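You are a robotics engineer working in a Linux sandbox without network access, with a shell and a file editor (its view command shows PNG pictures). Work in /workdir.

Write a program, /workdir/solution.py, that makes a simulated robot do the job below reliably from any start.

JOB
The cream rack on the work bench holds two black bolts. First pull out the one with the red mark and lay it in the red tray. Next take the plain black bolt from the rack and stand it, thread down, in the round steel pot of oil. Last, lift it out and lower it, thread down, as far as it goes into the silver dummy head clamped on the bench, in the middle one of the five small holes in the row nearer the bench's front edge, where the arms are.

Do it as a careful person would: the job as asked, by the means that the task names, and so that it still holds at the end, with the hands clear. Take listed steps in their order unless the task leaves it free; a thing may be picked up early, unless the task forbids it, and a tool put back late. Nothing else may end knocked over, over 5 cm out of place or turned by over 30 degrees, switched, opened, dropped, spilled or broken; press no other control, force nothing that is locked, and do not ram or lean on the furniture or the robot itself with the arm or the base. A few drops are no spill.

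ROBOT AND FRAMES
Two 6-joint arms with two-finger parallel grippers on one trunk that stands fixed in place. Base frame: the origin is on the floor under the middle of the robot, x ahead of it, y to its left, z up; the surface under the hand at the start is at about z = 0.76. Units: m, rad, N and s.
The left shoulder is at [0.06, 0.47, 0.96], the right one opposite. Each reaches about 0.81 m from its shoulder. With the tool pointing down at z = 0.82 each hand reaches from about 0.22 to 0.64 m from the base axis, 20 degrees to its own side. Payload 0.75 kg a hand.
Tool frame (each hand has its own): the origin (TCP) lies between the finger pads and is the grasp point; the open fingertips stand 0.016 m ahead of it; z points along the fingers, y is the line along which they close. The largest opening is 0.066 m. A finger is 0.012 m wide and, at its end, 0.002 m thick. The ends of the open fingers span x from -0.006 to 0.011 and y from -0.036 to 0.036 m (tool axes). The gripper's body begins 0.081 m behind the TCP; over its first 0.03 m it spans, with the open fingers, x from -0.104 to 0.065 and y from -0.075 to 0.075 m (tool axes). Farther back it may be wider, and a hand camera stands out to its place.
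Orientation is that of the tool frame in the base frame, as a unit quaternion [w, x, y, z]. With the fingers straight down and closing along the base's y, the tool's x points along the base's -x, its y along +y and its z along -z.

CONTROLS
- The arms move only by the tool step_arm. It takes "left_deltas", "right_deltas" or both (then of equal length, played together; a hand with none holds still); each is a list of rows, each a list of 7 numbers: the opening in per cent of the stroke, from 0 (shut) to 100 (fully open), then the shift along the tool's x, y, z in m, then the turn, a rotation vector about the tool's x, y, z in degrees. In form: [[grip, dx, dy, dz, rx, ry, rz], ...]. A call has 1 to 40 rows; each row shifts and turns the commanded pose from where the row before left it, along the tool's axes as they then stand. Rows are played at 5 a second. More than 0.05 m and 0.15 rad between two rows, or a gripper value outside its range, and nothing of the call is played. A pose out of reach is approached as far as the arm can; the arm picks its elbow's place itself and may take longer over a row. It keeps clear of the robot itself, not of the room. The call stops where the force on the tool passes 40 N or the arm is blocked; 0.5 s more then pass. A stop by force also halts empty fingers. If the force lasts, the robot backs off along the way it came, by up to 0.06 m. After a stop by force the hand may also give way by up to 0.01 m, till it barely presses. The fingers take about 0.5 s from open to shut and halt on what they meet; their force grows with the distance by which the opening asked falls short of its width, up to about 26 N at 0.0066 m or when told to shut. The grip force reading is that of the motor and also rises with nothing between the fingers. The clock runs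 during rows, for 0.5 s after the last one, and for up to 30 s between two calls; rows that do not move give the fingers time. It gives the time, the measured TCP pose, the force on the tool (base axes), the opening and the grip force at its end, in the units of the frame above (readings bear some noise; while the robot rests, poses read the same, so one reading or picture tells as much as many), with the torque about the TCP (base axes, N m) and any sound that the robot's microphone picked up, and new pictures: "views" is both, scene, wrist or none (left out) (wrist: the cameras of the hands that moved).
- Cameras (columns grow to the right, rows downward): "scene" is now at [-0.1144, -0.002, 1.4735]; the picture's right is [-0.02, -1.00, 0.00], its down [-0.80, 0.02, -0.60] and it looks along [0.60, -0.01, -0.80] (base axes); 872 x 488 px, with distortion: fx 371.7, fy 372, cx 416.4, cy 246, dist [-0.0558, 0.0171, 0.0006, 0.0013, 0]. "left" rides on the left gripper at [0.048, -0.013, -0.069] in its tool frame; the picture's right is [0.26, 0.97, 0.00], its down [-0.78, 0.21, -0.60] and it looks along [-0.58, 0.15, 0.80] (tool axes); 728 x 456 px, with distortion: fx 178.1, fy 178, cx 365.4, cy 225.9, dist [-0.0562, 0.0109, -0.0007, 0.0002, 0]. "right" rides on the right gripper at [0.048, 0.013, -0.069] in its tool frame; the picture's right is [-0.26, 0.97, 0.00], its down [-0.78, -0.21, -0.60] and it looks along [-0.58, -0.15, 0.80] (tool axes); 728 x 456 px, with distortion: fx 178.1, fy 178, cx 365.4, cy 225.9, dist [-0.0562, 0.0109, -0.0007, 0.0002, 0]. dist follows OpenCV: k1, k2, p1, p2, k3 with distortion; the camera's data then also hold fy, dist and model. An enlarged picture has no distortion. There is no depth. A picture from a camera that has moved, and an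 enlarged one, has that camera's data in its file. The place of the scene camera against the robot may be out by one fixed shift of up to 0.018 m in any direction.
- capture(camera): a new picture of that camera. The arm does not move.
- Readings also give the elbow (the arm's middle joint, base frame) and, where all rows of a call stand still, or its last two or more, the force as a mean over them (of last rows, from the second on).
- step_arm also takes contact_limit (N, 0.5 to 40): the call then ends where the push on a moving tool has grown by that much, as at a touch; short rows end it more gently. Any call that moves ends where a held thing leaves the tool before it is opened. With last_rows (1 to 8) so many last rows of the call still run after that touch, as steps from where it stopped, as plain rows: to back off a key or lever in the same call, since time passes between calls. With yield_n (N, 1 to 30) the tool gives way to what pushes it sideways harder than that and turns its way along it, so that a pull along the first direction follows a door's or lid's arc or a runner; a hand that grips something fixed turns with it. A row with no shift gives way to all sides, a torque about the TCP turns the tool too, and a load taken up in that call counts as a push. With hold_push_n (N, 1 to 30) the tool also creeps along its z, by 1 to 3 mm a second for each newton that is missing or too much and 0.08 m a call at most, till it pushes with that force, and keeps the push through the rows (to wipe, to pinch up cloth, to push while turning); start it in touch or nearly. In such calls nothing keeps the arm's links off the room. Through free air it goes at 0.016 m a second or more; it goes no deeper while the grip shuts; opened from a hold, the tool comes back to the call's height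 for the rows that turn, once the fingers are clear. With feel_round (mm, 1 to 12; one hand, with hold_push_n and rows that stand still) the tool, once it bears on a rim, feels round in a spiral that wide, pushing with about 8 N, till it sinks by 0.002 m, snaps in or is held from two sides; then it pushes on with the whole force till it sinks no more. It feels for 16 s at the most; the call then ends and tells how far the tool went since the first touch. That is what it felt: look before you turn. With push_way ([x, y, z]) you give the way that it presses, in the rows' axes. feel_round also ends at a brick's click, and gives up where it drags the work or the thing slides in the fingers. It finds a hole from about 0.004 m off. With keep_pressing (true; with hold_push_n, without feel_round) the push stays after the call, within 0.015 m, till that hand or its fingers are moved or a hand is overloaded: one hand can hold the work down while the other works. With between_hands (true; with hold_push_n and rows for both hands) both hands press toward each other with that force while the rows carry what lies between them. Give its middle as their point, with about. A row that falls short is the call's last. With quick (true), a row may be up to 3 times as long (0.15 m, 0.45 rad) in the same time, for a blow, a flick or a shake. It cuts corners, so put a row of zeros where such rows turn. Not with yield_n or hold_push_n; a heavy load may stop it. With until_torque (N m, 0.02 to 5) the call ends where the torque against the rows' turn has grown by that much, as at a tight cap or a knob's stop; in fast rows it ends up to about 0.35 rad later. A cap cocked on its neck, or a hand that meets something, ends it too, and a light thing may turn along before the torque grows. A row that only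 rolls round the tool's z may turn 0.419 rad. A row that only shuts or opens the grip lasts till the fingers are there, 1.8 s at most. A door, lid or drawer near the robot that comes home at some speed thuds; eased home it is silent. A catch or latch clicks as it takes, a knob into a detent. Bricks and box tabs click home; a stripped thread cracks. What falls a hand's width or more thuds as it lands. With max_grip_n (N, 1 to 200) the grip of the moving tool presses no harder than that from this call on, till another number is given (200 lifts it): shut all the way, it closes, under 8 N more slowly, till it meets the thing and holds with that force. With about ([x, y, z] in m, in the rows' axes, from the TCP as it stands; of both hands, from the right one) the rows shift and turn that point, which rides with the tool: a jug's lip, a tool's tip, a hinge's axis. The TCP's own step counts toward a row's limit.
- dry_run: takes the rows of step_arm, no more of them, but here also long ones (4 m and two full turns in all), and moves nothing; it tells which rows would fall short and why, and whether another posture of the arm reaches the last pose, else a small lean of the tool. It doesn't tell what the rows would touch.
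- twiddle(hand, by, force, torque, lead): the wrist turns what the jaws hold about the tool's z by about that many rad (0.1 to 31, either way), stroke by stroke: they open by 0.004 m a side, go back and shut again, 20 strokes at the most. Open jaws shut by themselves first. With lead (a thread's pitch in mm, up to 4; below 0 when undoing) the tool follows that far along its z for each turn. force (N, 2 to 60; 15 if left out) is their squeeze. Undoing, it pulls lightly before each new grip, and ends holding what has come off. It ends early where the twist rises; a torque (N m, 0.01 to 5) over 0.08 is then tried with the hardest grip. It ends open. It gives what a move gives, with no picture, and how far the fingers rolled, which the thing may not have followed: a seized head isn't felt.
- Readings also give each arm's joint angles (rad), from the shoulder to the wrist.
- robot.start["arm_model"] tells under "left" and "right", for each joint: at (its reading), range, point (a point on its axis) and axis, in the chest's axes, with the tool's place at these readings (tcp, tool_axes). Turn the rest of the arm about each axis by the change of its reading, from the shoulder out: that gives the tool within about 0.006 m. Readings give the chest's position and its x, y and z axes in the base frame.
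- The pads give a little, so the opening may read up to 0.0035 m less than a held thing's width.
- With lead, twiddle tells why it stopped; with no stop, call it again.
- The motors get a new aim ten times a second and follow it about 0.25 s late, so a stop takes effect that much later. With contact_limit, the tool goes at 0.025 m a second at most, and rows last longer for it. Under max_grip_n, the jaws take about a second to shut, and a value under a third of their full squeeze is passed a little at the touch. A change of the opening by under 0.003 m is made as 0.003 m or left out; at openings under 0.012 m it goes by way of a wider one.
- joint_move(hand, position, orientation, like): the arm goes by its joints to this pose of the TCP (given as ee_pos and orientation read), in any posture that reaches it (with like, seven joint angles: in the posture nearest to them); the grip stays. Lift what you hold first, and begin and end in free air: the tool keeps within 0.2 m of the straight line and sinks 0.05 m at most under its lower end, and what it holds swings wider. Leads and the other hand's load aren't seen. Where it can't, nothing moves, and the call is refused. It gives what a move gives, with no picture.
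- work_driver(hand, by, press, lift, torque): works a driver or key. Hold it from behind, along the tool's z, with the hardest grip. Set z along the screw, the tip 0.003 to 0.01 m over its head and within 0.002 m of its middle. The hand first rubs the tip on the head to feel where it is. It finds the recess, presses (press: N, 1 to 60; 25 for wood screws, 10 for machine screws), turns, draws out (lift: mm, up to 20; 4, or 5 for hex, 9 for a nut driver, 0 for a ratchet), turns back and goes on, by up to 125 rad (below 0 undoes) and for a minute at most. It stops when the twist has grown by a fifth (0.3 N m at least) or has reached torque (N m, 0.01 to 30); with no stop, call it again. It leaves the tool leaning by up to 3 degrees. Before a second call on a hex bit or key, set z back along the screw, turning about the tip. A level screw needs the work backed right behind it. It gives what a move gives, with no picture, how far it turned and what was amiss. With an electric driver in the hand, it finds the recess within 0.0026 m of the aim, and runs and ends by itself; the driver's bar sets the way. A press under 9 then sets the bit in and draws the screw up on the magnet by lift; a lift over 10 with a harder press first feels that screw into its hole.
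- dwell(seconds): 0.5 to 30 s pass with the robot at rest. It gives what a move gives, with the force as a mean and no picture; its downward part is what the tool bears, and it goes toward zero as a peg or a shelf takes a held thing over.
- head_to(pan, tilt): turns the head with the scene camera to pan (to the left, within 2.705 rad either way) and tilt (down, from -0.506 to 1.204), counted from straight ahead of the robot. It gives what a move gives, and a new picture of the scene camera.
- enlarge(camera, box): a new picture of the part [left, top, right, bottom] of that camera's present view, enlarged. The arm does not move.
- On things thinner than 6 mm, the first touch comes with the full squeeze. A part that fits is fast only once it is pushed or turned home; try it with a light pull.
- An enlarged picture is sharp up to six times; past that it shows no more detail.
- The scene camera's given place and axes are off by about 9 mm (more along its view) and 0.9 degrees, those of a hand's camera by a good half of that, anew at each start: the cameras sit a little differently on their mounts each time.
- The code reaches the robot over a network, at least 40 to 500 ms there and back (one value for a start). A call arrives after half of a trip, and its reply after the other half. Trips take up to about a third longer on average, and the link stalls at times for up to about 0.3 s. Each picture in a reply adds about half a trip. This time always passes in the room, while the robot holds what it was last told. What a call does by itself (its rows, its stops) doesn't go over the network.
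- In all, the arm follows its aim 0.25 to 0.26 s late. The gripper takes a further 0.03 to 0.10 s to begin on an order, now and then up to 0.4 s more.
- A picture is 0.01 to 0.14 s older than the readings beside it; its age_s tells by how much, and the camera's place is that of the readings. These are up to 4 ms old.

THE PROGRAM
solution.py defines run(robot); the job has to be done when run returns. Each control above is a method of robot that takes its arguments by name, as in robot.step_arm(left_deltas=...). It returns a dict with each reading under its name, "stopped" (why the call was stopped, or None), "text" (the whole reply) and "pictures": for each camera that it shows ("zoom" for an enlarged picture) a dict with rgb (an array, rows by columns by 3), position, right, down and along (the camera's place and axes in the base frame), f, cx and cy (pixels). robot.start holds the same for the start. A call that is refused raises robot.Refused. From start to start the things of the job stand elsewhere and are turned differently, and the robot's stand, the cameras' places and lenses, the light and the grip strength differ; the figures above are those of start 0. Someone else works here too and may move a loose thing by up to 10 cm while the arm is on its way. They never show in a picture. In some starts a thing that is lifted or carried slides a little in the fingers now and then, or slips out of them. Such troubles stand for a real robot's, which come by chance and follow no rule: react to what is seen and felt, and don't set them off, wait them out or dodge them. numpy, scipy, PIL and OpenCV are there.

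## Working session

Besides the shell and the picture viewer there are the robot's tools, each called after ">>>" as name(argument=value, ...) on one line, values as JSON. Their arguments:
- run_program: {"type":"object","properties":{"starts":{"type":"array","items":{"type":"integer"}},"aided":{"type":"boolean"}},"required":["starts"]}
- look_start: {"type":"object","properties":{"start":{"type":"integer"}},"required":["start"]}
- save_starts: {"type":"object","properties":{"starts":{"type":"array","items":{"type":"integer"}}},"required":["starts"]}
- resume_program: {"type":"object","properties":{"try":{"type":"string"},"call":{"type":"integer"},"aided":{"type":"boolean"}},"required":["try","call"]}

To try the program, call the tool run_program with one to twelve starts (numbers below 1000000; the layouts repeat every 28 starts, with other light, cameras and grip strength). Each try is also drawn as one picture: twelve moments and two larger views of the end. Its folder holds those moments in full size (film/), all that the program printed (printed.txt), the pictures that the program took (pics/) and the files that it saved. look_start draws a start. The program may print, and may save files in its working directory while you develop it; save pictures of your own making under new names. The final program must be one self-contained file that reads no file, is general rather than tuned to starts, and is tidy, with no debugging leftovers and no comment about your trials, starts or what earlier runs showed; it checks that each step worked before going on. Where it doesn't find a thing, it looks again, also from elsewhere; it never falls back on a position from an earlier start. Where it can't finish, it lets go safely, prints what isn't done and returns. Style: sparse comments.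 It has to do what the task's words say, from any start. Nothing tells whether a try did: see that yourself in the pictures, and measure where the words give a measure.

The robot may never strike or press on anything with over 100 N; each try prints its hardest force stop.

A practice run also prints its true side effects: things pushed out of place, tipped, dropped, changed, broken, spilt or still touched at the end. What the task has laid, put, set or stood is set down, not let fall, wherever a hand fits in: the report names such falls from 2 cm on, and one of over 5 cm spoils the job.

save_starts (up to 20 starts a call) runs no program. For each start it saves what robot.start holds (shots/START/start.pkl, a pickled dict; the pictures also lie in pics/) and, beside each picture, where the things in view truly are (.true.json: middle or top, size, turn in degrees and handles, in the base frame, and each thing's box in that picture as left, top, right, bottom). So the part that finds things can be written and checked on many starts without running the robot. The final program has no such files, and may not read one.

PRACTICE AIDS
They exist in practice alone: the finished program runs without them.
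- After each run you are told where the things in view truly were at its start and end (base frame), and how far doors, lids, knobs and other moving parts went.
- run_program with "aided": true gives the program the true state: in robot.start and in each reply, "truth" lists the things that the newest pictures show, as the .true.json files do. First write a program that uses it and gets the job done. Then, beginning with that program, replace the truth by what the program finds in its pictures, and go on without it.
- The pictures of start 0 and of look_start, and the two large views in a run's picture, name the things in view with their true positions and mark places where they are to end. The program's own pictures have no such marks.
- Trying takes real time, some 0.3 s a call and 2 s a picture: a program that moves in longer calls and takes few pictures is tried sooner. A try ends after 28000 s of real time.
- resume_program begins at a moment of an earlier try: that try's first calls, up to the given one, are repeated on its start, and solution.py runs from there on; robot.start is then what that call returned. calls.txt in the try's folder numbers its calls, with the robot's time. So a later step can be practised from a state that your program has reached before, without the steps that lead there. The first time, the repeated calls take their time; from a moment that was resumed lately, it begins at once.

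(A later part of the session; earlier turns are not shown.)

```bash
cd /workdir && cat src/c_arm.py src/d_cell.py src/e_plan.py
```

```text
# ---------------------------------------------------------------- arms

class Arm:
    """One arm. Each joint is aimed past its goal by as much as it sticks and sags."""

    SAG = np.array([0, -0.21, -0.1, -0.5, -0.55, 0]) * DEG
    FRICTION = np.array([0.17, 0.45, 0.3, 0.32, 0.27, 0.3]) * DEG
    LOAD_FRICTION = np.array([0, 0.1, 0.06, 0, 0, 0]) * DEG

    def __init__(self, cell, hand):
        self.cell, self.hand = cell, hand
        self.read()
        self.aim = self.q.copy()
        self.opening = STROKE
        self.bias = np.zeros((2, 6))
        self.held = None

    def read(self):
        reply, hand = self.cell.reply, self.hand
        q = np.delete(reply[hand + '_joint angles'], 2) * SIGN[hand]
        w, x, y, z = reply[hand + '_orientation']
        T = frame(reply[hand + '_ee_pos'], Rotation.from_quat([x, y, z, w]).as_matrix())
        weight = np.r_[[5.0] * 3, [0.5] * 3]
        J = slopes(lambda v: weight * gap(T, forward(hand, v)), q)
        self.q = q - np.linalg.solve(J.T @ J + np.eye(6), J.T @ (weight * gap(T, forward(hand, q))))
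        self.width = reply[hand + '_width']
        self.force = np.array(reply[hand + '_contact_force'])

    @property
    def tool(self):
        return self.cell.cal.links(self.hand, self.q)[2]

    def boxes(self):
        return arm_boxes(self.hand, self.cell.cal.links(self.hand, self.q), self.width)

    def points(self):
        return arm_points(self.hand, self.cell.cal.links(self.hand, self.q), self.width)

    def lag(self, q, way):
        load = gravity_load(self.hand, q)
        return (self.SAG * load + way * (self.FRICTION + self.LOAD_FRICTION * np.abs(load))
                + self.bias[0] * (1 - way) / 2 + self.bias[1] * (1 + way) / 2)

    def learn_lag(self, way):
        miss = np.clip(0.7 * (self.aim - self.q - self.lag(self.q, way)), -0.5 * DEG, 0.5 * DEG)
        self.bias = np.clip(self.bias + miss * np.array([way < -0.9, way > 0.9]), -1.5 * DEG, 1.5 * DEG)

    def play(self, aims, rest=1, **options):
        """Play one row for each aim. Gives the reason for a stop, or None."""
        grip = float(np.clip(100 * self.opening / STROKE, 0, 100))
        poses = [forward(self.hand, q) for q in [self.aim, *aims]]
        rows = []
        for A, B in zip(poses, poses[1:]):
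            step = gap(A, B)
            parts = int(max(np.linalg.norm(step[:3]) / 0.04, np.linalg.norm(step[3:]) / 0.12)) + 1
            for k in range(parts):
                step = gap(between(A, B, k / parts), between(A, B, (k + 1) / parts))
                rows.append([grip, *step[:3].tolist(), *(step[3:] / DEG).tolist()])
        rows += [[grip, 0, 0, 0, 0, 0, 0]] * rest
        for first in range(0, len(rows), 40):
            stop = self.cell.call('step_arm', views='none', **{self.hand + '_deltas': rows[first:first + 40]}, **options)
            if stop:
                self.aim = self.q + self.lag(self.q, np.zeros(6))
                self.anchor(self.q)
                return stop
        if len(aims):
            self.aim = aims[-1]
        return None

    def anchor(self, q):
        """Command a near posture outright, which rows cannot do: their errors add up."""
        aim = q + self.lag(q, np.tanh((q - self.q) / (0.5 * DEG)))
        T = forward(self.hand, aim)
        x, y, z, w = Rotation.from_matrix(T[:3, :3]).as_quat().tolist()
        try:
            stop = self.cell.call('joint_move', hand=self.hand, position=T[:3, 3].tolist(), orientation=[w, x, y, z],
                                  like=np.insert(aim * SIGN[self.hand], 2, 0).tolist())
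        except self.cell.robot.Refused:
            return
        self.aim = self.q + self.lag(self.q, np.zeros(6)) if stop else aim

    def follow(self, stops):
        """Go from posture to posture, easing off and on at each."""
        aims, start = [], self.q
        for stop in stops:
            way = np.tanh((stop - start) / (0.5 * DEG))
            count = int(np.abs((stop - start) * [1.6, 1.6, 1.3, 0.7, 1, 0.7]).max() / (4.5 * DEG)) + 2
            part = np.arange(1, count + 1) / count
            aims += [q + self.lag(q, way) for q in start + np.outer(part - np.sin(2 * np.pi * part) / 10, stop - start)]
            start = stop
        return self.play(aims)

    def glide(self, T, step=0.012, free=True, **options):
        """Move the tool along a straight line to T."""
        start = self.tool
        way_to_go = gap(start, T)
        count = int(max(np.linalg.norm(way_to_go[:3]), 0.3 * np.linalg.norm(way_to_go[3:])) / step) + 1
        q, aims = self.q, []
        for k in range(1, count + 1):
            previous, q = q, self.cell.cal.joints_for(self.hand, between(start, T, k / count), q)
            way = np.tanh((q - previous) * count / (0.1 * DEG))
            aims.append(q + self.lag(q, way))
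        stop = self.play(aims, **options)
        if free and not stop:
            self.learn_lag(way)
        return stop

    def ease(self, T, onward):
        """Come to T with each joint already going the way that leads on to the onward pose."""
        goal = self.cell.cal.joints_for(self.hand, T, self.q)
        ahead = self.cell.cal.joints_for(self.hand, onward, goal) - goal
        way = np.where(ahead < 0, -1.0, 1.0)
        run_up = way * np.maximum(np.abs(ahead), 0.7 * DEG)
        aims = [goal - run_up + self.lag(goal, -way)] * 3
        aims += [goal - part * run_up + self.lag(goal, way) for part in (1, 0.75, 0.5, 0.25, 0)]
        stop = self.play(aims)
        if not stop:
            self.learn_lag(way)
        return stop

    def grip(self, opening, **options):
        self.opening = opening
        return self.play([], rest=3, **options)


# ---------------------------------------------------------------- the cell

class Cell:
    """The robot with what it knows of the bench."""

    # Where the hands go to be calibrated: place from the head, swerve, pitch and roll in degrees.
    SHOWS = ((-0.22, 0.08, 0.16, 0, 85, 0), (-0.25, 0.1, 0.14, 20, 75, 55), (-0.1, 0.0, 0.15, -15, 50, -40),
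             (-0.22, -0.02, 0.13, 25, 30, 10), (-0.3, -0.19, 0.13, 35, 55, 0), (-0.26, 0.06, 0.18, -10, 80, -55),
             (-0.25, 0.17, 0.11, -10, 35, 0), (-0.18, 0.05, 0.15, 0, 60, 30), (-0.3, 0.12, 0.15, 10, 70, 0))

    def __init__(self, robot):
        self.robot = robot
        self.reply = robot.start
        self.cal = Calibration()
        self.arms = {hand: Arm(self, hand) for hand in HANDS}
        self.lens = {name: View(name, picture) for name, picture in robot.start['pictures'].items()}
        self.mount = {hand: inverse(forward(hand, arm.q)) @ self.lens[hand].reading for hand, arm in self.arms.items()}
        self.tray = self.pot = self.bare_bench = None
        self.bolts = {}

    def call(self, control, **arguments):
        self.reply = getattr(self.robot, control)(**arguments)
        for arm in self.arms.values():
            arm.read()
        for arm in self.arms.values():
            if arm.held and arm.width < 0.005:
                bolt = arm.held
                bolt.let_go()
                bolt.lost = True
                raise Trouble(f'the {bolt.name} bolt slipped out of the {arm.hand} hand')
        return self.reply['stopped'] or ('out of reach' if 'out of reach' in self.reply['text'] else None)

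    def joints(self, camera):
        return self.arms[camera].q if camera in self.arms else None

    def placed(self, view):
        view.pose = self.cal.camera(view.camera, view.reading, self.joints(view.camera))
        return view

    def turn_head(self, pan, tilt):
        self.call('head_to', pan=pan, tilt=tilt)
        self.lens['scene'] = View('scene', self.reply['pictures']['scene'])
        return self.placed(self.lens['scene'])

    def aimed(self, camera):
        """The camera's lens at its present pose."""
        if camera in self.arms:
            self.lens[camera].reading = forward(camera, self.arms[camera].q) @ self.mount[camera]
        return self.placed(self.lens[camera])

    def look(self, camera, points=None, margin=0.02):
        """A new picture, enlarged round the points if they fill only a part of it."""
        picture = None
        if points is not None:
            lens = self.aimed(camera)
            points = np.reshape(points, (-1, 3))
            size = np.array(lens.grey.shape[::-1])
            pixels, pad = lens.project(points), margin * lens.scale(points)[:, None]
            low, high = np.clip((pixels - pad).min(0), 0, size), np.clip((pixels + pad).max(0), 0, size)
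            half = size / 2 * max(((high - low) / size).max(), 1 / 6)
            if half[0] < 0.4 * size[0]:
                middle = np.clip((low + high) / 2, half, size - half)
                corners = np.r_[middle - half, middle + half].round().astype(int).tolist()
                picture = self.robot.enlarge(camera=camera, box=corners)['pictures']['zoom']
        view = self.placed(View(camera, picture or self.robot.capture(camera=camera)['pictures'][camera]))
        view.arms = [part for arm in self.arms.values() for part in arm.boxes()]
        return view

    def learn(self, view):
        return self.cal.learn(view, self.joints(view.camera))

    # Obstacles

    def fixtures(self):
        head, rack = self.cal.place('head'), self.cal.place('rack')
        room = np.eye(4)
        return [box(room, (-1, -2, 0), (2, 2, BENCH)),
                box(room, (-0.5, -0.7, 0), (0.185, 0.7, 0.835)),
                *(box(frame(SHOULDER[hand]), (-0.085, -0.085, -0.2), (0.085, 0.085, 0.03)) for hand in HANDS),
                box(head, (-0.1, -0.245, -0.2), (0.12, 0.225, 0)),
                box(head, (-0.125, -0.25, -0.2), (-0.1, 0.25, -0.06)),
                box(head, (-0.125, -0.19, -0.2), (-0.085, -0.12, 0.014)),
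                box(head, (-0.125, 0.15, -0.2), (-0.085, 0.25, 0.014)),
                box(head, (-0.19, 0.235, -0.2), (0.2, 0.8, -0.095)),
                box(head, (-0.15, 0.255, -0.2), (0.2, 0.8, 0.185)),
                box(rack, (-0.125, -0.044, -0.1), (0.125, 0.044, 0)),
                box(rack, (-0.125, -0.21, -0.1), (0.16, -0.075, 0.014)),
                box(rack, (-0.105, -0.21, -0.1), (0.16, -0.092, 0.026)),
                box(rack, (0.02, -0.21, -0.1), (0.16, -0.075, 0.07))]

    def furniture(self, pad=0.006):
        """Boxes round the fixtures, the tray and the pot, whose walls are padded."""
        boxes = self.fixtures()
        if self.tray is not None:
            x, y = TRAY_HALF
            for s in (-1, 1):
                boxes.append((self.tray @ frame((s * (x + pad / 2), 0, -0.03)), np.array([0.001 + pad, y + 1.5 * pad, 0.03])))
                boxes.append((self.tray @ frame((0, s * (y + pad / 2), -0.03)), np.array([x + 1.5 * pad, 0.001 + pad, 0.03])))
            boxes.append(box(self.tray, (-x, -y, -0.1), (x, y, TRAY_FLOOR - TRAY_RIM)))
        if self.pot is not None:
            wall = (POT_RADIUS - 0.001 - 2 * pad, -0.011, -0.1), (POT_RADIUS + 0.001, 0.011, 0)
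            boxes += [box(self.pot @ spin, *wall) for spin in AZIMUTHS[::3]]
        return boxes

    def obstacles(self, hand=None, spare=None):
        """Boxes round all that this hand has to keep clear of; with no hand, the arms are left out."""
        boxes = self.furniture()
        for bolt in self.bolts.values():
            if bolt is not spare and not (bolt.holder and hand in (None, bolt.holder.hand)):
                boxes += bolt.boxes()
        return boxes + (self.arms[OTHER[hand]].boxes() if hand else [])

    def travel(self, arm, goal):
        """Bring the arm to that posture, round what is in the way."""
        boxes = self.obstacles(arm.hand)
        for _ in range(3):
            stops = next(filter(None, (route(arm, goal, boxes, margin) for margin in (0.025, 0.015, 0.007))), None)
            if stops is None:
                raise Trouble(f'the {arm.hand} arm has no free way')
            stop = arm.follow(stops)
            if not stop and np.abs(arm.q - goal).max() < 5 * DEG:
                return arm.anchor(goal)
            if abs(arm.q[4]) < 8 * DEG:  # rows can stick where the wrist is straight
                arm.anchor(np.r_[arm.q[:4], 10 * DEG * np.sign(goal[4]), arm.q[5]])
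            elif stop:
                break
            else:
                arm.anchor(arm.q)
        raise Trouble(f'the {arm.hand} arm was stopped on its way')

    def go(self, arm, T, near):
        self.travel(arm, self.cal.joints_for(arm.hand, T, near))

    def park(self, arm):
        if np.abs(arm.q - parking(arm.hand)).max() > 0.05:
            self.travel(arm, parking(arm.hand))

    def calibrate(self, arm):
        """Show the hand's camera the holes from several sides."""
        side = np.sign(SHOULDER[arm.hand][1])
        head = self.cal.place('head')
        learnt = 0
        for x, y, z, swerve, pitch, roll in self.SHOWS:
            p = apply(head, (x, y if side > 0 else -y - 0.15, z))
            T = pointing(p, bearing(arm.hand, p) + side * swerve * DEG, pitch * DEG, side * roll * DEG)
            q = min(postures(arm.hand, T), key=strain, default=None)
            if q is not None and clearance(arm_points(arm.hand, links(arm.hand, q), STROKE), self.obstacles(arm.hand)) > 0.035:
                self.travel(arm, q)
                self.call('dwell', seconds=0.5)
                learnt += self.learn(self.look(arm.hand))
            if learnt == 7:
                break
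        if learnt < 3:
            raise Trouble(f"the {arm.hand} hand's camera does not find the holes")

    def survey(self):
        """Find the head and the rack with the scene camera."""
        for pan in (0.0, -0.25, 0.25):
            self.turn_head(pan, 0.85)
            views = [self.look('scene', [(0.42, y, 0.83), (0.8, y, 0.87)], 0.03) for y in (-0.25, 0.12)]
            found = {name: find_pattern(views, name, top) for name, top in (('head', HEAD_TOP), ('rack', RACK_TOP))}
            if all(found.values()):
                break
        else:
            raise Trouble('the dummy head or the rack is not in sight')
        for name, top in (('head', HEAD_TOP), ('rack', RACK_TOP)):
            x, y, yaw = found[name]
            self.cal.x[self.cal.PART[name]] = x, y, top, yaw
        if not self.learn(self.look('scene', self.cal.holes()[:, :3], 0.03)):
            raise Trouble('the holes of the head and the rack cannot be measured')


# ---------------------------------------------------------------- planning

class Bolt:
    """A bolt's frame has its origin at the tip and its z towards the head."""

    def __init__(self, name, pose):
        self.name, self.rest = name, pose
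        self.holder = self.in_hand = None
        self.snug = self.lost = self.set_down = False

    @property
    def pose(self):
        return self.holder.tool @ self.in_hand if self.holder else self.rest

    @property
    def ends(self):
        return apply(self.pose, BOLT_ENDS)

    def let_go(self):
        self.rest = self.pose
        self.holder.held = None
        self.holder = None

    def boxes(self):
        parts = [] if self.lost else [(0.007, 0), (0.009, SHANK_LENGTH - 0.01)]
        return [box(self.pose, (-r, -r, low), (r, r, BOLT_LENGTH)) for r, low in parts]


BOLT_ENDS = np.outer((0, BOLT_LENGTH), UP)
BOLT_POINTS = lattice((-0.005, -0.005, 0), (0.005, 0.005, BOLT_LENGTH), 0.024)
AZIMUTHS = np.array([frame(R=turn(angle * DEG * UP)) for angle in range(0, 360, 10)])
OPENING = 0.028
Goal = namedtuple('Goal', 'poses lift opening sight taste', defaults=(OPENING, None, lambda T: 0.0))
Stance = namedtuple('Stance', 'cost hand in_hand tool q')


def lying(p, way):
    """The frame of a bolt that lies on a level surface at p, with its head that way."""
    return pointing(p + 0.0075 * UP, np.arctan2(way[1], way[0]), -2 * DEG) @ frame(-BOLT_LENGTH / 2 * UP)


def grip_of(height, slant, ahead):
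    """The bolt's frame in that of a tool which holds it so high over its tip, slanting towards the tip."""
    return inverse(pointing(height * UP, 0, slant) @ frame(-ahead * UP))


def backed(T, distance=0.05):
    return T @ frame(-distance * UP)


def strain(q):
    """How awkward a posture is."""
    return (max(0, 1 - abs(q[4]) / (28 * DEG)) * 2 + max(0, 1 - q[2] / (56 * DEG)) * 6
            + (q[3] / 2) ** 2 + (q[5] / 3) ** 2 + (q[4] / 2.5) ** 2
            + 6 * np.clip(0.25 - np.minimum(q - LOWEST, HIGHEST - q), 0, None).sum())


def refit(tool, in_hand, pose):
    """The tool pose nearest to this one that has the bolt at the pose."""
    x = pose[:3, :3].T @ (tool @ in_hand)[:3, 0]
    return pose @ frame(R=turn(np.arctan2(x[1], x[0]) * UP)) @ inverse(in_hand)


def grip_height(in_hand):
    return inverse(in_hand)[2, 3]


def best_stance(hand, grips, goal, boxes):
    """The best way to have the fingers on a bolt at the goal, with room to back off and to lift, or None.

    Grips, and the goal's poses, come as pairs of a cost and a frame.
    """
    found = []
    for (grip_cost, in_hand), (pose_cost, pose) in itertools.product(grips, goal.poses):
        tools = pose @ AZIMUTHS @ inverse(in_hand)
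        for T in tools[tools[:, 2, 2] < 0.1]:
            found += [(grip_cost + pose_cost + goal.taste(T), strain(q), in_hand, T, q) for q in postures(hand, T)]
    best = None
    for cost, awkward, in_hand, T, q in sorted(found, key=lambda f: f[0] + f[1]):
        if best and cost + awkward > best.cost:
            break
        way = [q] + [posture_near(hand, end, q) for end in (backed(T), shifted(T, goal.lift / 2), shifted(T, goal.lift))]
        if any(w is None or w[4] * np.sign(q[4]) < 11 * DEG or np.abs(w - q).max() > 0.8 for w in way):
            continue
        room = 0.02
        for w in way:
            if room > 0:
                points = arm_points(hand, links(hand, w), goal.opening)
                room = min(room, clearance(points, boxes))
        cost += max(map(strain, way)) + 3 * (1 - room / 0.02) ** 2
        if goal.sight is not None:
            eye, target = goal.sight
            cost += 4 * max(0, 1 - np.linalg.norm(np.cross(points - eye, unit(target - eye)), axis=1).min() / 0.04)
        if room > 0 and (best is None or cost < best.cost):
            best = Stance(cost, hand, in_hand, T, q)
    return best


def parking(hand):
    p = np.array([0.29, 0.42 * np.sign(SHOULDER[hand][1]), 1.1])
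    return posture_near(hand, pointing(p, bearing(hand, p), 80 * DEG), np.zeros(6))


def route(arm, goal, boxes, margin):
    """Postures by way of which the arm, with what it holds, swings to the goal that clear of the boxes, or None."""
    hand, start = arm.hand, arm.q

    def survey(q):
        frames = arm.cell.cal.links(hand, q)
        points = arm_points(hand, frames, max(arm.width, arm.opening))
        if arm.held:
            points = np.vstack([points, apply(frames[2] @ arm.held.in_hand, BOLT_POINTS)])
        return frames[2][:3, 3], clearance(points, boxes)

    ends = [survey(start), survey(goal)]

    def clear(q):
        p, room = survey(q)
        return room > min(margin, *(0.7 * min(r, 2 * r) - 0.001 + 10 * margin * np.linalg.norm(p - e) for e, r in ends))

    def length(a, b):
        return np.linalg.norm((a - b) * [0.7, 0.7, 0.5, 0.2, 0.25, 0.15])

    stops = [start, goal, parking(hand)]
    for q, rise, back in itertools.product((start, goal), (0.05, 0.12, 0.2), (0, 0.08)):
        stops.append(posture_near(hand, backed(shifted(forward(hand, q), rise * UP), back), q))
    random = np.random.default_rng(0)
    stops += [np.clip(q + random.normal(0, 0.4, 6), LOWEST + 0.1, HIGHEST - 0.1) for q in (start, goal) * 10]
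    stops = stops[:2] + [q for q in stops[2:] if q is not None and clear(q)]

    @functools.cache
    def free(i, j):
        parts = np.linspace(0, 1, int(length(stops[i], stops[j]) / 0.02) + 3)[1:-1]
        return all(clear(stops[i] + k * (stops[j] - stops[i])) for k in random.permutation(parts))

    chains = [(0, *middle, 1) for n in range(4) for middle in itertools.permutations(range(2, len(stops)), n)
              if n < 3 or middle[1] == 2]
    for chain in sorted(chains, key=lambda c: sum(length(stops[i], stops[j]) + 0.03 for i, j in zip(c, c[1:]))):
        if all(free(i, j) for i, j in zip(chain, chain[1:])):
            return [stops[i] for i in chain[1:]]
    return None
```

```bash
cd /workdir && cat src/f_job.py src/g_run.py
```

```text
# ---------------------------------------------------------------- handling bolts

class Handler(Cell):
    """Finds, picks up, hands over and carries bolts."""

    # Cost, height over the tip, slant, and how far ahead of the TCP the bolt is.
    GRIPS = [(cost, grip_of(height, slant * DEG, ahead)) for cost, height, slant, ahead in (
        (0, 0.064, 30, 0.003), (0, 0.08, 30, 0.002), (0, 0.095, 35, 0.002), (0, 0.103, 35, 0.002), (0, 0.108, 35, 0.004),
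        (0.5, 0.066, 45, 0.002), (0.5, 0.085, 50, 0.002), (0.5, 0.1, 50, 0.004),
        (3, 0.064, 25, 0.011), (3, 0.085, 15, 0.011), (3, 0.11, 30, 0.011))]
    HANDOVER_COST = 5.0
    # Spreads for measure_bolt.
    HELD = (0.003, 0.0008, 0.006, 6 * DEG, 0.6 * DEG)
    RESTING = (0.002, 0.002, 0.0006, 1.5 * DEG, 1.5 * DEG)
    ROLLED = (0.001, 0.025, 0.006, DEG, 12 * DEG)
    STOOD = (0.003, 0.003, 0.0006, 3 * DEG, 3 * DEG)
    SUNK = (0.0005, 0.0005, 0.01, 0.5 * DEG, 0.5 * DEG)
    ADRIFT = (0.008, 0.008, 0.008, 8 * DEG, 8 * DEG)

    def screened(self, view, spare=None):
        dark = [part for bolt in self.bolts.values() if bolt is not spare for part in bolt.boxes()]
        return view.screen(self.furniture(0), dark)

    def sight_of(self, point):
        return self.aimed('scene').eye, point

    def outlooks(self, points, margin=0.03):
        """Ever new views of the points: as things stand, with the arms aside, and from the hands."""
        yield self.look('scene', points, margin)
        for arm in self.arms.values():
            self.park(arm)
        for pan in (0.3, -0.3, 0.0):
            self.turn_head(pan, 0.85)
            yield self.look('scene', points, margin)
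        yield from self.hand_views(np.mean(points, axis=0), 0.26)

    def hand_views(self, point, distance):
        """Views of the point from each free hand, the nearer one first."""
        for arm in sorted(self.arms.values(), key=lambda arm: np.linalg.norm(SHOULDER[arm.hand] - point)):
            boxes = self.obstacles(arm.hand)
            poses = [backed(pointing(point, bearing(arm.hand, point), pitch * DEG), distance + more)
                     for more in (0, 0.05, 0.1) for pitch in (80, 65, 50)]
            q = next((q for T in poses for q in postures(arm.hand, T) if strain(q) < 2
                      and clearance(arm_points(arm.hand, links(arm.hand, q), STROKE), boxes) > 0.04), None)
            if not arm.held and q is not None:
                arm.grip(STROKE)
                self.travel(arm, q)
                self.call('dwell', seconds=0.5)
                view = self.look(arm.hand)
                self.park(arm)
                yield view

    def search(self, bolt):
        """Find a bolt that has fallen or been moved: roughly with the scene camera, then with a hand's camera too."""
        last = np.clip(bolt.ends.mean(0), (0.3, -0.45, BENCH), (0.7, 0.55, BENCH + 0.03))
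        places = sorted(lattice((0.33, -0.4, BENCH), (0.63, 0.5, BENCH), 0.31), key=lambda p: np.linalg.norm(p - last))
        boxes = self.furniture(0)
        for view in itertools.chain((self.look('scene', p, 0.22) for p in [last, *places]), self.outlooks(last, 0.22)):
            rough = spot_bolt(self.screened(view, bolt), self.bare_bench, boxes)
            if rough is None:
                continue
            ends = apply(rough, BOLT_ENDS)
            views = [self.screened(self.look('scene', ends, 0.06), bolt)]
            for close in self.hand_views(ends.mean(0), 0.17):
                views.append(self.screened(close, bolt))
                pose = triangulate_bolt(views, view.eye, ends, boxes)
                if pose is not None:
                    bolt.rest, bolt.lost = pose, False
                    return
        raise Trouble(f'the {bolt.name} bolt is not in sight')

    def views_of(self, bolt, *hands):
        self.call('dwell', seconds=0.5)
        return [self.screened(self.look(camera, bolt.ends, 0.035), bolt) for camera in ('scene', *hands)]

    def measure(self, bolt, views, spread=RESTING):
        """Correct what is known of the bolt's pose. Tells whether the views show it."""
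        pose = measure_bolt(views, bolt.pose, self.HELD if bolt.holder else spread)
        if pose is not None and bolt.holder:
            bolt.in_hand = inverse(bolt.holder.tool) @ pose
        elif pose is not None:
            bolt.rest = pose
        return pose is not None

    def rated_grips(self, bolt, goal):
        """For each hand the grips, each with the cost of getting from it to the goal."""
        boxes = self.obstacles(None, bolt)
        direct = {hand: [best_stance(hand, [grip], goal, boxes) for grip in self.GRIPS] for hand in HANDS}

        def cost_by_handover(hand, grip):
            onward = [s.cost for s in direct[OTHER[hand]] if s and abs(grip_height(s.in_hand) - grip_height(grip)) > 0.042]
            return self.HANDOVER_COST + min(onward, default=4 * self.HANDOVER_COST + 50 * min(0, 0.025 - abs(grip_height(grip) - 0.088)))

        return {hand: [(min(stance.cost if stance else np.inf, cost + cost_by_handover(hand, grip)), grip)
                       for (cost, grip), stance in zip(self.GRIPS, direct[hand])] for hand in HANDS}

    def way_out(self, bolt):
        """The shift that frees a resting bolt: upwards, and away from what its lower end leans against."""
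        axis, lower = bolt.pose[:3, 2], min(bolt.ends, key=lambda end: end[2])
        on_head = (np.abs(apply(inverse(self.cal.place('head')), lower)[:2]) < (0.1, 0.23)).all()
        return (UP + 0.5 * axis[2] * axis * [1, 1, 0]) * max((HEAD_TOP if on_head else RACK_TOP) + 0.028 - lower[2], 0.03)

    def seize(self, bolt, stance):
        """Look at the bolt from close by, bring the fingers round it and shut them."""
        arm = self.arms[stance.hand]
        arm.grip(OPENING)
        self.go(arm, backed(stance.tool), stance.q)
        expected = bolt.pose
        if not self.measure(bolt, self.views_of(bolt, arm.hand), self.RESTING if bolt.snug else self.ADRIFT):
            bolt.lost = not bolt.holder
            raise Trouble(f'the {bolt.name} bolt is not where it was')
        T = refit(stance.tool, stance.in_hand, bolt.pose)
        if np.linalg.norm(gap(stance.tool, T) * [1, 1, 1, 0.1, 0.1, 0.1]) > 0.012:
            raise Trouble(f'the {bolt.name} bolt has moved by {np.linalg.norm(gap(expected, bolt.pose)[:3]):.3f} m')
        for tolerance in (0.002, 0.003, 0.004):
            if arm.ease(backed(T, 0.04), backed(T, 0.03)) or arm.glide(T):
                raise Trouble(f'the {arm.hand} hand was stopped before the {bolt.name} bolt')
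            if np.linalg.norm(arm.tool[:3, 3] - T[:3, 3]) < tolerance:
                break
            arm.glide(backed(T, 0.04))
        else:
            raise Trouble(f'the {arm.hand} hand does not get to the {bolt.name} bolt')
        pose = bolt.pose
        arm.grip(0)
        if not 0.006 < arm.width < 0.0125:
            self.withdraw(arm)
            raise Trouble(f'the {arm.hand} hand did not close on the shank of the {bolt.name} bolt')
        if bolt.holder:
            self.release(bolt)
        tip, axis = (inverse(arm.tool) @ pose)[:3, [3, 2]].T
        bolt.in_hand = frame(tip * [1, 0, 1], turn([0, np.arctan2(axis[0], axis[2]), 0]))
        bolt.holder, arm.held = arm, bolt
        bolt.snug = bolt.set_down = False

    def release(self, bolt, opening=OPENING):
        arm = bolt.holder
        bolt.let_go()
        bolt.set_down = True
        arm.grip(opening)

    def withdraw(self, arm, opening=OPENING):
        if arm.opening < opening:
            arm.grip(opening)
        arm.glide(backed(arm.tool))

    def pick_up(self, bolt, goal):
        grips, source = self.rated_grips(bolt, goal), Goal([(0, bolt.pose)], self.way_out(bolt), sight=self.sight_of(bolt.ends.mean(0)))
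        stances = [best_stance(hand, grips[hand], source, self.obstacles(None, bolt)) for hand in HANDS]
        stance = min(filter(None, stances), key=lambda s: s.cost, default=None)
        if stance is None:
            raise Trouble(f'no hand can get at the {bolt.name} bolt')
        self.park(self.arms[OTHER[stance.hand]])
        self.seize(bolt, stance)
        if bolt.holder.glide(shifted(bolt.holder.tool, source.lift), step=0.008):
            raise Trouble(f'the {bolt.name} bolt does not come free')

    def hand_over(self, bolt, goal):
        giver, taker = bolt.holder, self.arms[OTHER[bolt.holder.hand]]
        across = flat(np.sign(SHOULDER[taker.hand][1]) * 80 * DEG)
        grips = [(cost, grip) for cost, grip in self.rated_grips(bolt, goal)[taker.hand]
                 if abs(grip_height(grip) - grip_height(bolt.in_hand)) > 0.03]
        boxes, plans = self.obstacles(None, bolt), []
        for x, y in ((0.38, 0), (0.36, 0.06), (0.36, -0.06)):
            place = [(0, frame((x, y, POT_RIM + 0.06)))]
            offer = best_stance(giver.hand, [(0, bolt.in_hand)], Goal(place, 0 * UP, taste=lambda T: -30 * unit(T[:3, 2] * [1, 1, 0]) @ across), boxes)
            giver_boxes = offer and arm_boxes(giver.hand, links(giver.hand, offer.q), giver.width)
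            take = offer and best_stance(taker.hand, grips, Goal(place, 0 * UP), boxes + giver_boxes)
            if take:
                plans.append((offer.cost + take.cost, offer, take))
        if not plans:
            raise Trouble(f'the {bolt.name} bolt cannot be handed over')
        _, offer, take = min(plans, key=lambda plan: plan[0])
        self.park(taker)
        self.go(giver, offer.tool, offer.q)
        self.check_hold(bolt)
        self.seize(bolt, take._replace(tool=refit(take.tool, take.in_hand, bolt.pose)))
        self.withdraw(giver)
        self.park(giver)

    def check_hold(self, bolt):
        views = self.views_of(bolt, bolt.holder.hand)
        if not self.measure(bolt, views):
            raise Trouble(f'the {bolt.name} bolt does not show in the {bolt.holder.hand} hand')
        return views

    def carry(self, bolt, goal_now, look_again):
        """Bring the bolt over its goal, and see both from there. Gives the tool's pose at the goal."""
        for _ in range(10):
            goal = goal_now()
            if not bolt.holder:
                self.pick_up(bolt, goal)
            arm = bolt.holder
            stance = best_stance(arm.hand, [(0, bolt.in_hand)], goal, self.obstacles(None, bolt))
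            if stance is None:
                self.hand_over(bolt, goal)
                continue
            self.park(self.arms[OTHER[arm.hand]])
            self.go(arm, shifted(stance.tool, goal.lift), stance.q)
            self.check_hold(bolt)
            look_again()
            planned = stance.tool @ stance.in_hand
            pose = min((pose for _, pose in goal_now().poses), key=lambda p: np.linalg.norm(p[:3, 3] - planned[:3, 3]))
            T = refit(stance.tool, bolt.in_hand, pose)
            if np.linalg.norm(gap(stance.tool, T) * [1, 1, 1, 0.1, 0.1, 0.1]) < 0.008:
                return T
        raise Trouble(f'the {bolt.name} bolt cannot be brought to its place')

    def steady(self, bolt, T, tolerance):
        """Bring the held bolt down to where it is with the tool at T, its ends within the tolerance."""
        arm = bolt.holder
        ends = apply(bolt.in_hand, [(0, 0, 0), 0.07 * UP])
        for _ in range(6):
            if arm.ease(T, shifted(T, -0.012 * UP)):
                raise Trouble(f'the {arm.hand} arm was stopped')
            miss = apply(arm.tool, ends) - apply(T, ends)
            if np.linalg.norm(miss * [1, 1, 0.3], axis=1).max() < tolerance:
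                break

    def lay(self, bolt, goal_now, look_again):
        """Lay the bolt down at its goal. Gives the arm that did it."""
        T = self.carry(bolt, goal_now, look_again)
        arm = bolt.holder
        self.steady(bolt, shifted(T, 0.04 * UP), 0.0025)
        if arm.glide(T, step=0.008) or np.linalg.norm(arm.tool[:3, 3] - T[:3, 3]) > 0.006:
            raise Trouble(f'the {bolt.name} bolt does not go down to its place')
        self.release(bolt, 0.018)
        self.withdraw(arm, 0.018)
        arm.glide(shifted(arm.tool, 0.04 * UP))
        return arm


# ---------------------------------------------------------------- the job

class Job(Handler):

    ATTEMPTS = 10

    def prepare(self):
        for arm in self.arms.values():
            arm.anchor(arm.q)
            self.park(arm)
        self.survey()
        for arm in self.arms.values():
            self.calibrate(arm)
            self.park(arm)
        self.bare_bench = self.turn_head(0.0, 0.85)
        self.find_bolts()
        self.find('tray')
        self.find('pot')

    def find_bolts(self):
        """Find the two bolts in the rack and tell them apart by the red band on one head."""
        holes = apply(self.cal.place('rack'), HOLES['rack'][:, :3])
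        tips = holes + (RACK_FLOOR - RACK_TOP) * UP
        self.bolts = {}
        for view in self.outlooks(np.vstack([holes, tips + BOLT_LENGTH * UP])):
            self.learn(view)
            found = []
            for _ in range(2):
                view.screen(self.fixtures(), [part for bolt in found for part in bolt.boxes()])
                evidence, sight = bolt_evidence(view, tips, np.tile(UP, (len(tips), 1)), 0.002)
                best = np.argmax(evidence - 0.25 * sight)
                if evidence[best] > max(0.4 * sight[best], 3):
                    found.append(Bolt('', frame(tips[best])))
            redness = [band_redness(view, bolt.pose) for bolt in found]
            if len(found) == 2 and max(redness) > 0.3 > min(redness):
                for bolt, red in zip(found, redness):
                    bolt.name, bolt.snug = 'red-marked' if red > 0.3 else 'plain', True
                    self.bolts[bolt.name] = bolt
                return
        raise Trouble('the rack does not show one red-marked and one plain bolt')

    def find(self, name):
        """Find the tray or the pot: first where it was last seen, then anywhere on the bench."""
        last, finder = getattr(self, name), {'tray': find_tray, 'pot': find_pot}[name]
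        views = self.outlooks([(x, y, BENCH) for x in (0.2, 0.55) for y in (-0.4, 0.45)])
        if last is not None:
            views = itertools.chain([self.look('scene', last[:3, 3] - 0.02 * UP, 0.14)], views)
        for view in views:
            found = finder(view.screen(self.fixtures(), [part for bolt in self.bolts.values() for part in bolt.boxes()]))
            if found is not None:
                return setattr(self, name, found)
        raise Trouble(f'the {name} is not in sight')

    def tray_goal(self):
        poses = [(abs(swerve) / 30 + 150 * (rise - 0.007),
                  self.tray @ frame((TRAY_FLOOR - TRAY_RIM + rise) * UP, turn((swerve + end) * DEG * UP))
                  @ frame((-0.073, 0, 0), turn([0, 84 * DEG, 0])))
                 for swerve in (-15, 0, 15) for end in (0, 180) for rise in (0.007, 0.013)]
        return Goal(poses, 0.05 * UP, 0.018, self.sight_of(self.tray[:3, 3]))

    def pot_goal(self):
        return Goal([(0, frame((*self.pot[:2, 3], POT_FLOOR)))], 0.09 * UP, sight=self.sight_of(self.pot[:3, 3]))

    def hole(self):
        """The frame at the mouth of the middle hole in the head's front row."""
        head = self.cal.place('head')
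        middles = [head @ frame((x, y, 0)) for x, y, _, radius in HOLES['head'] if y == 0 and radius < 0.01]
        return min(middles, key=lambda T: T[0, 3])

    def hole_goal(self):
        hole = self.hole()
        eye, mouth = self.sight_of(hole[:3, 3])
        view = unit((mouth - eye) * [1, 1, 0])
        poses = [(cost, hole @ frame(-depth * UP)) for cost, depth in ((0, 0.088), (2, 0.084))]
        return Goal(poses, 0.115 * UP, sight=(eye, mouth), taste=lambda T: 4 * (1 - abs(T[:3, 1] @ view)))

    def lay_in_tray(self):
        bolt = self.bolts['red-marked']
        arm = self.lay(bolt, self.tray_goal, lambda: self.find('tray'))
        self.find('tray')
        way = self.tray[:3, 0] * np.sign(self.tray[:3, 0] @ bolt.pose[:3, 2])
        bolt.rest = lying(self.tray[:3, 3] + (TRAY_FLOOR - TRAY_RIM) * UP, way)
        self.confirm(bolt, self.in_tray, self.ROLLED, arm.hand)

    def in_tray(self, bolt):
        ends = apply(inverse(self.tray), bolt.ends)
        return (np.abs(ends[:, :2]) < TRAY_HALF + 0.003).all() and (ends[:, 2] < -0.015).all()

    def confirm(self, bolt, test, spread, *hands):
        """See that the released bolt is where it should be."""
        views = self.views_of(bolt, *hands)
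        for more in itertools.chain([None], self.outlooks(bolt.ends)):
            if self.measure(bolt, [self.screened(more, bolt)] if more else views, spread):
                if test(bolt):
                    return
                raise Trouble(f'the {bolt.name} bolt did not stay in its place')
        bolt.lost = True
        raise Trouble(f'the {bolt.name} bolt does not show where it was let go')

    def stand_in_pot(self):
        bolt = self.bolts['plain']
        T = self.carry(bolt, self.pot_goal, lambda: self.find('pot'))
        arm = bolt.holder
        if arm.glide(shifted(T, 0.025 * UP), step=0.008):
            raise Trouble('the plain bolt does not go down into the pot')
        self.steady(bolt, shifted(T, 0.012 * UP), 0.0012)
        if arm.glide(shifted(T, -0.001 * UP), step=0.003, free=False) or bolt.pose[2, 3] > POT_FLOOR + 0.005:
            raise Trouble("the plain bolt does not reach the pot's floor")
        self.release(bolt, 0.016)
        self.call('dwell', seconds=1.5)
        self.withdraw(arm)
        bolt.rest = frame((*bolt.pose[:2, 3], POT_FLOOR))
        self.find('pot')
        self.confirm(bolt, self.in_pot, self.STOOD, arm.hand)
        bolt.snug = True

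    def in_pot(self, bolt):
        tip = bolt.pose[:3, 3]
        return np.linalg.norm(tip[:2] - self.pot[:2, 3]) < POT_RADIUS + 0.005 and tip[2] < POT_FLOOR + 0.01

    def set_in_head(self):
        bolt = self.bolts['plain']
        T = self.carry(bolt, self.hole_goal, lambda: None)
        arm = bolt.holder

        def at(depth):
            return refit(T, bolt.in_hand, self.hole() @ frame(-depth * UP))

        def tip():
            return apply(inverse(self.hole()), bolt.pose[:3, 3])

        for _ in range(8):
            self.steady(bolt, at(-0.008), 0.0009)
            views = self.views_of(bolt, arm.hand)
            for view in views:
                self.learn(view)
            if not self.measure(bolt, views):
                raise Trouble('the plain bolt does not show over the hole')
            if np.linalg.norm(tip()[:2]) < 0.0012 and tip()[2] > 0.002:
                if not arm.glide(at(0.008), step=0.003, free=False) and tip()[2] < -0.004:
                    break
                arm.glide(at(-0.015))
        else:
            raise Trouble('the plain bolt does not find the hole')
        room = clearance(arm_points(arm.hand, (None, np.eye(4), at(0.08)), OPENING)[:-len(FOREARM_POINTS)], self.fixtures())
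        depth = min(0.08 + room - 0.002, HOLE_DEPTH)
        for stage in (0.04, 0.07, depth):
            if arm.glide(at(stage), step=0.005, free=False) or tip()[2] > 0.007 - stage:
                raise Trouble('the plain bolt sticks in the hole')
        self.release(bolt)
        self.call('dwell', seconds=1)
        self.withdraw(arm, 0.036)
        bolt.rest = self.hole() @ frame(-HOLE_DEPTH * UP)
        self.park(arm)
        self.confirm(bolt, self.in_hole, self.SUNK)

    def in_hole(self, bolt):
        top = apply(inverse(self.hole()), bolt.ends[1])
        return np.linalg.norm(top[:2]) < 0.005 and top[2] < BOLT_LENGTH - HOLE_DEPTH + 0.004

    def clear_hands(self):
        """Get both hands into free air, and the empty ones out of the way."""
        for arm in sorted(self.arms.values(), key=lambda arm: arm.held is not None):
            with contextlib.suppress(Trouble):
                if arm.held and arm.held.ends[:, 2].min() < HEAD_TOP + 0.01:
                    arm.glide(shifted(arm.tool, self.way_out(arm.held)), step=0.008)
                elif not arm.held and clearance(arm.points(), self.obstacles(arm.hand)) < 0.015:
                    self.withdraw(arm)
            if not arm.held:
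                self.park(arm)

    def recover(self):
        """Take stock after a mishap."""
        self.clear_hands()
        self.find('tray')
        self.find('pot')
        for bolt in self.bolts.values():
            if not bolt.holder and (bolt.lost or not self.measure(bolt, self.views_of(bolt))):
                bolt.lost, bolt.snug = True, False
        for bolt in self.bolts.values():
            if bolt.lost:
                self.search(bolt)

    def persist(self, step, name=None, in_place=None):
        """Try the step till it has worked. A bolt that fell into its place is left there only in the end."""
        for attempt in range(self.ATTEMPTS):
            try:
                if attempt and name:
                    self.recover()
                    bolt = self.bolts[name]
                    if not bolt.holder and in_place(bolt) and (bolt.set_down or attempt > 3):
                        return True
                step()
                return True
            except (Trouble, self.robot.Refused) as trouble:
                print(f'Trouble: {trouble}')
        return False


def run(robot):
    job = Job(robot)
    steps = {'finding the things on the bench': (job.prepare,),
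             'laying the red-marked bolt in the tray': (job.lay_in_tray, 'red-marked', job.in_tray),
             'standing the plain bolt in the oil': (job.stand_in_pot, 'plain', job.in_pot),
             'lowering the plain bolt into the dummy head': (job.set_in_head, 'plain', job.in_hole)}
    for count, step in enumerate(steps.values()):
        if not job.persist(*step):
            print('Not done:', '; '.join(list(steps)[count:]))
            return
    print('Done')
```

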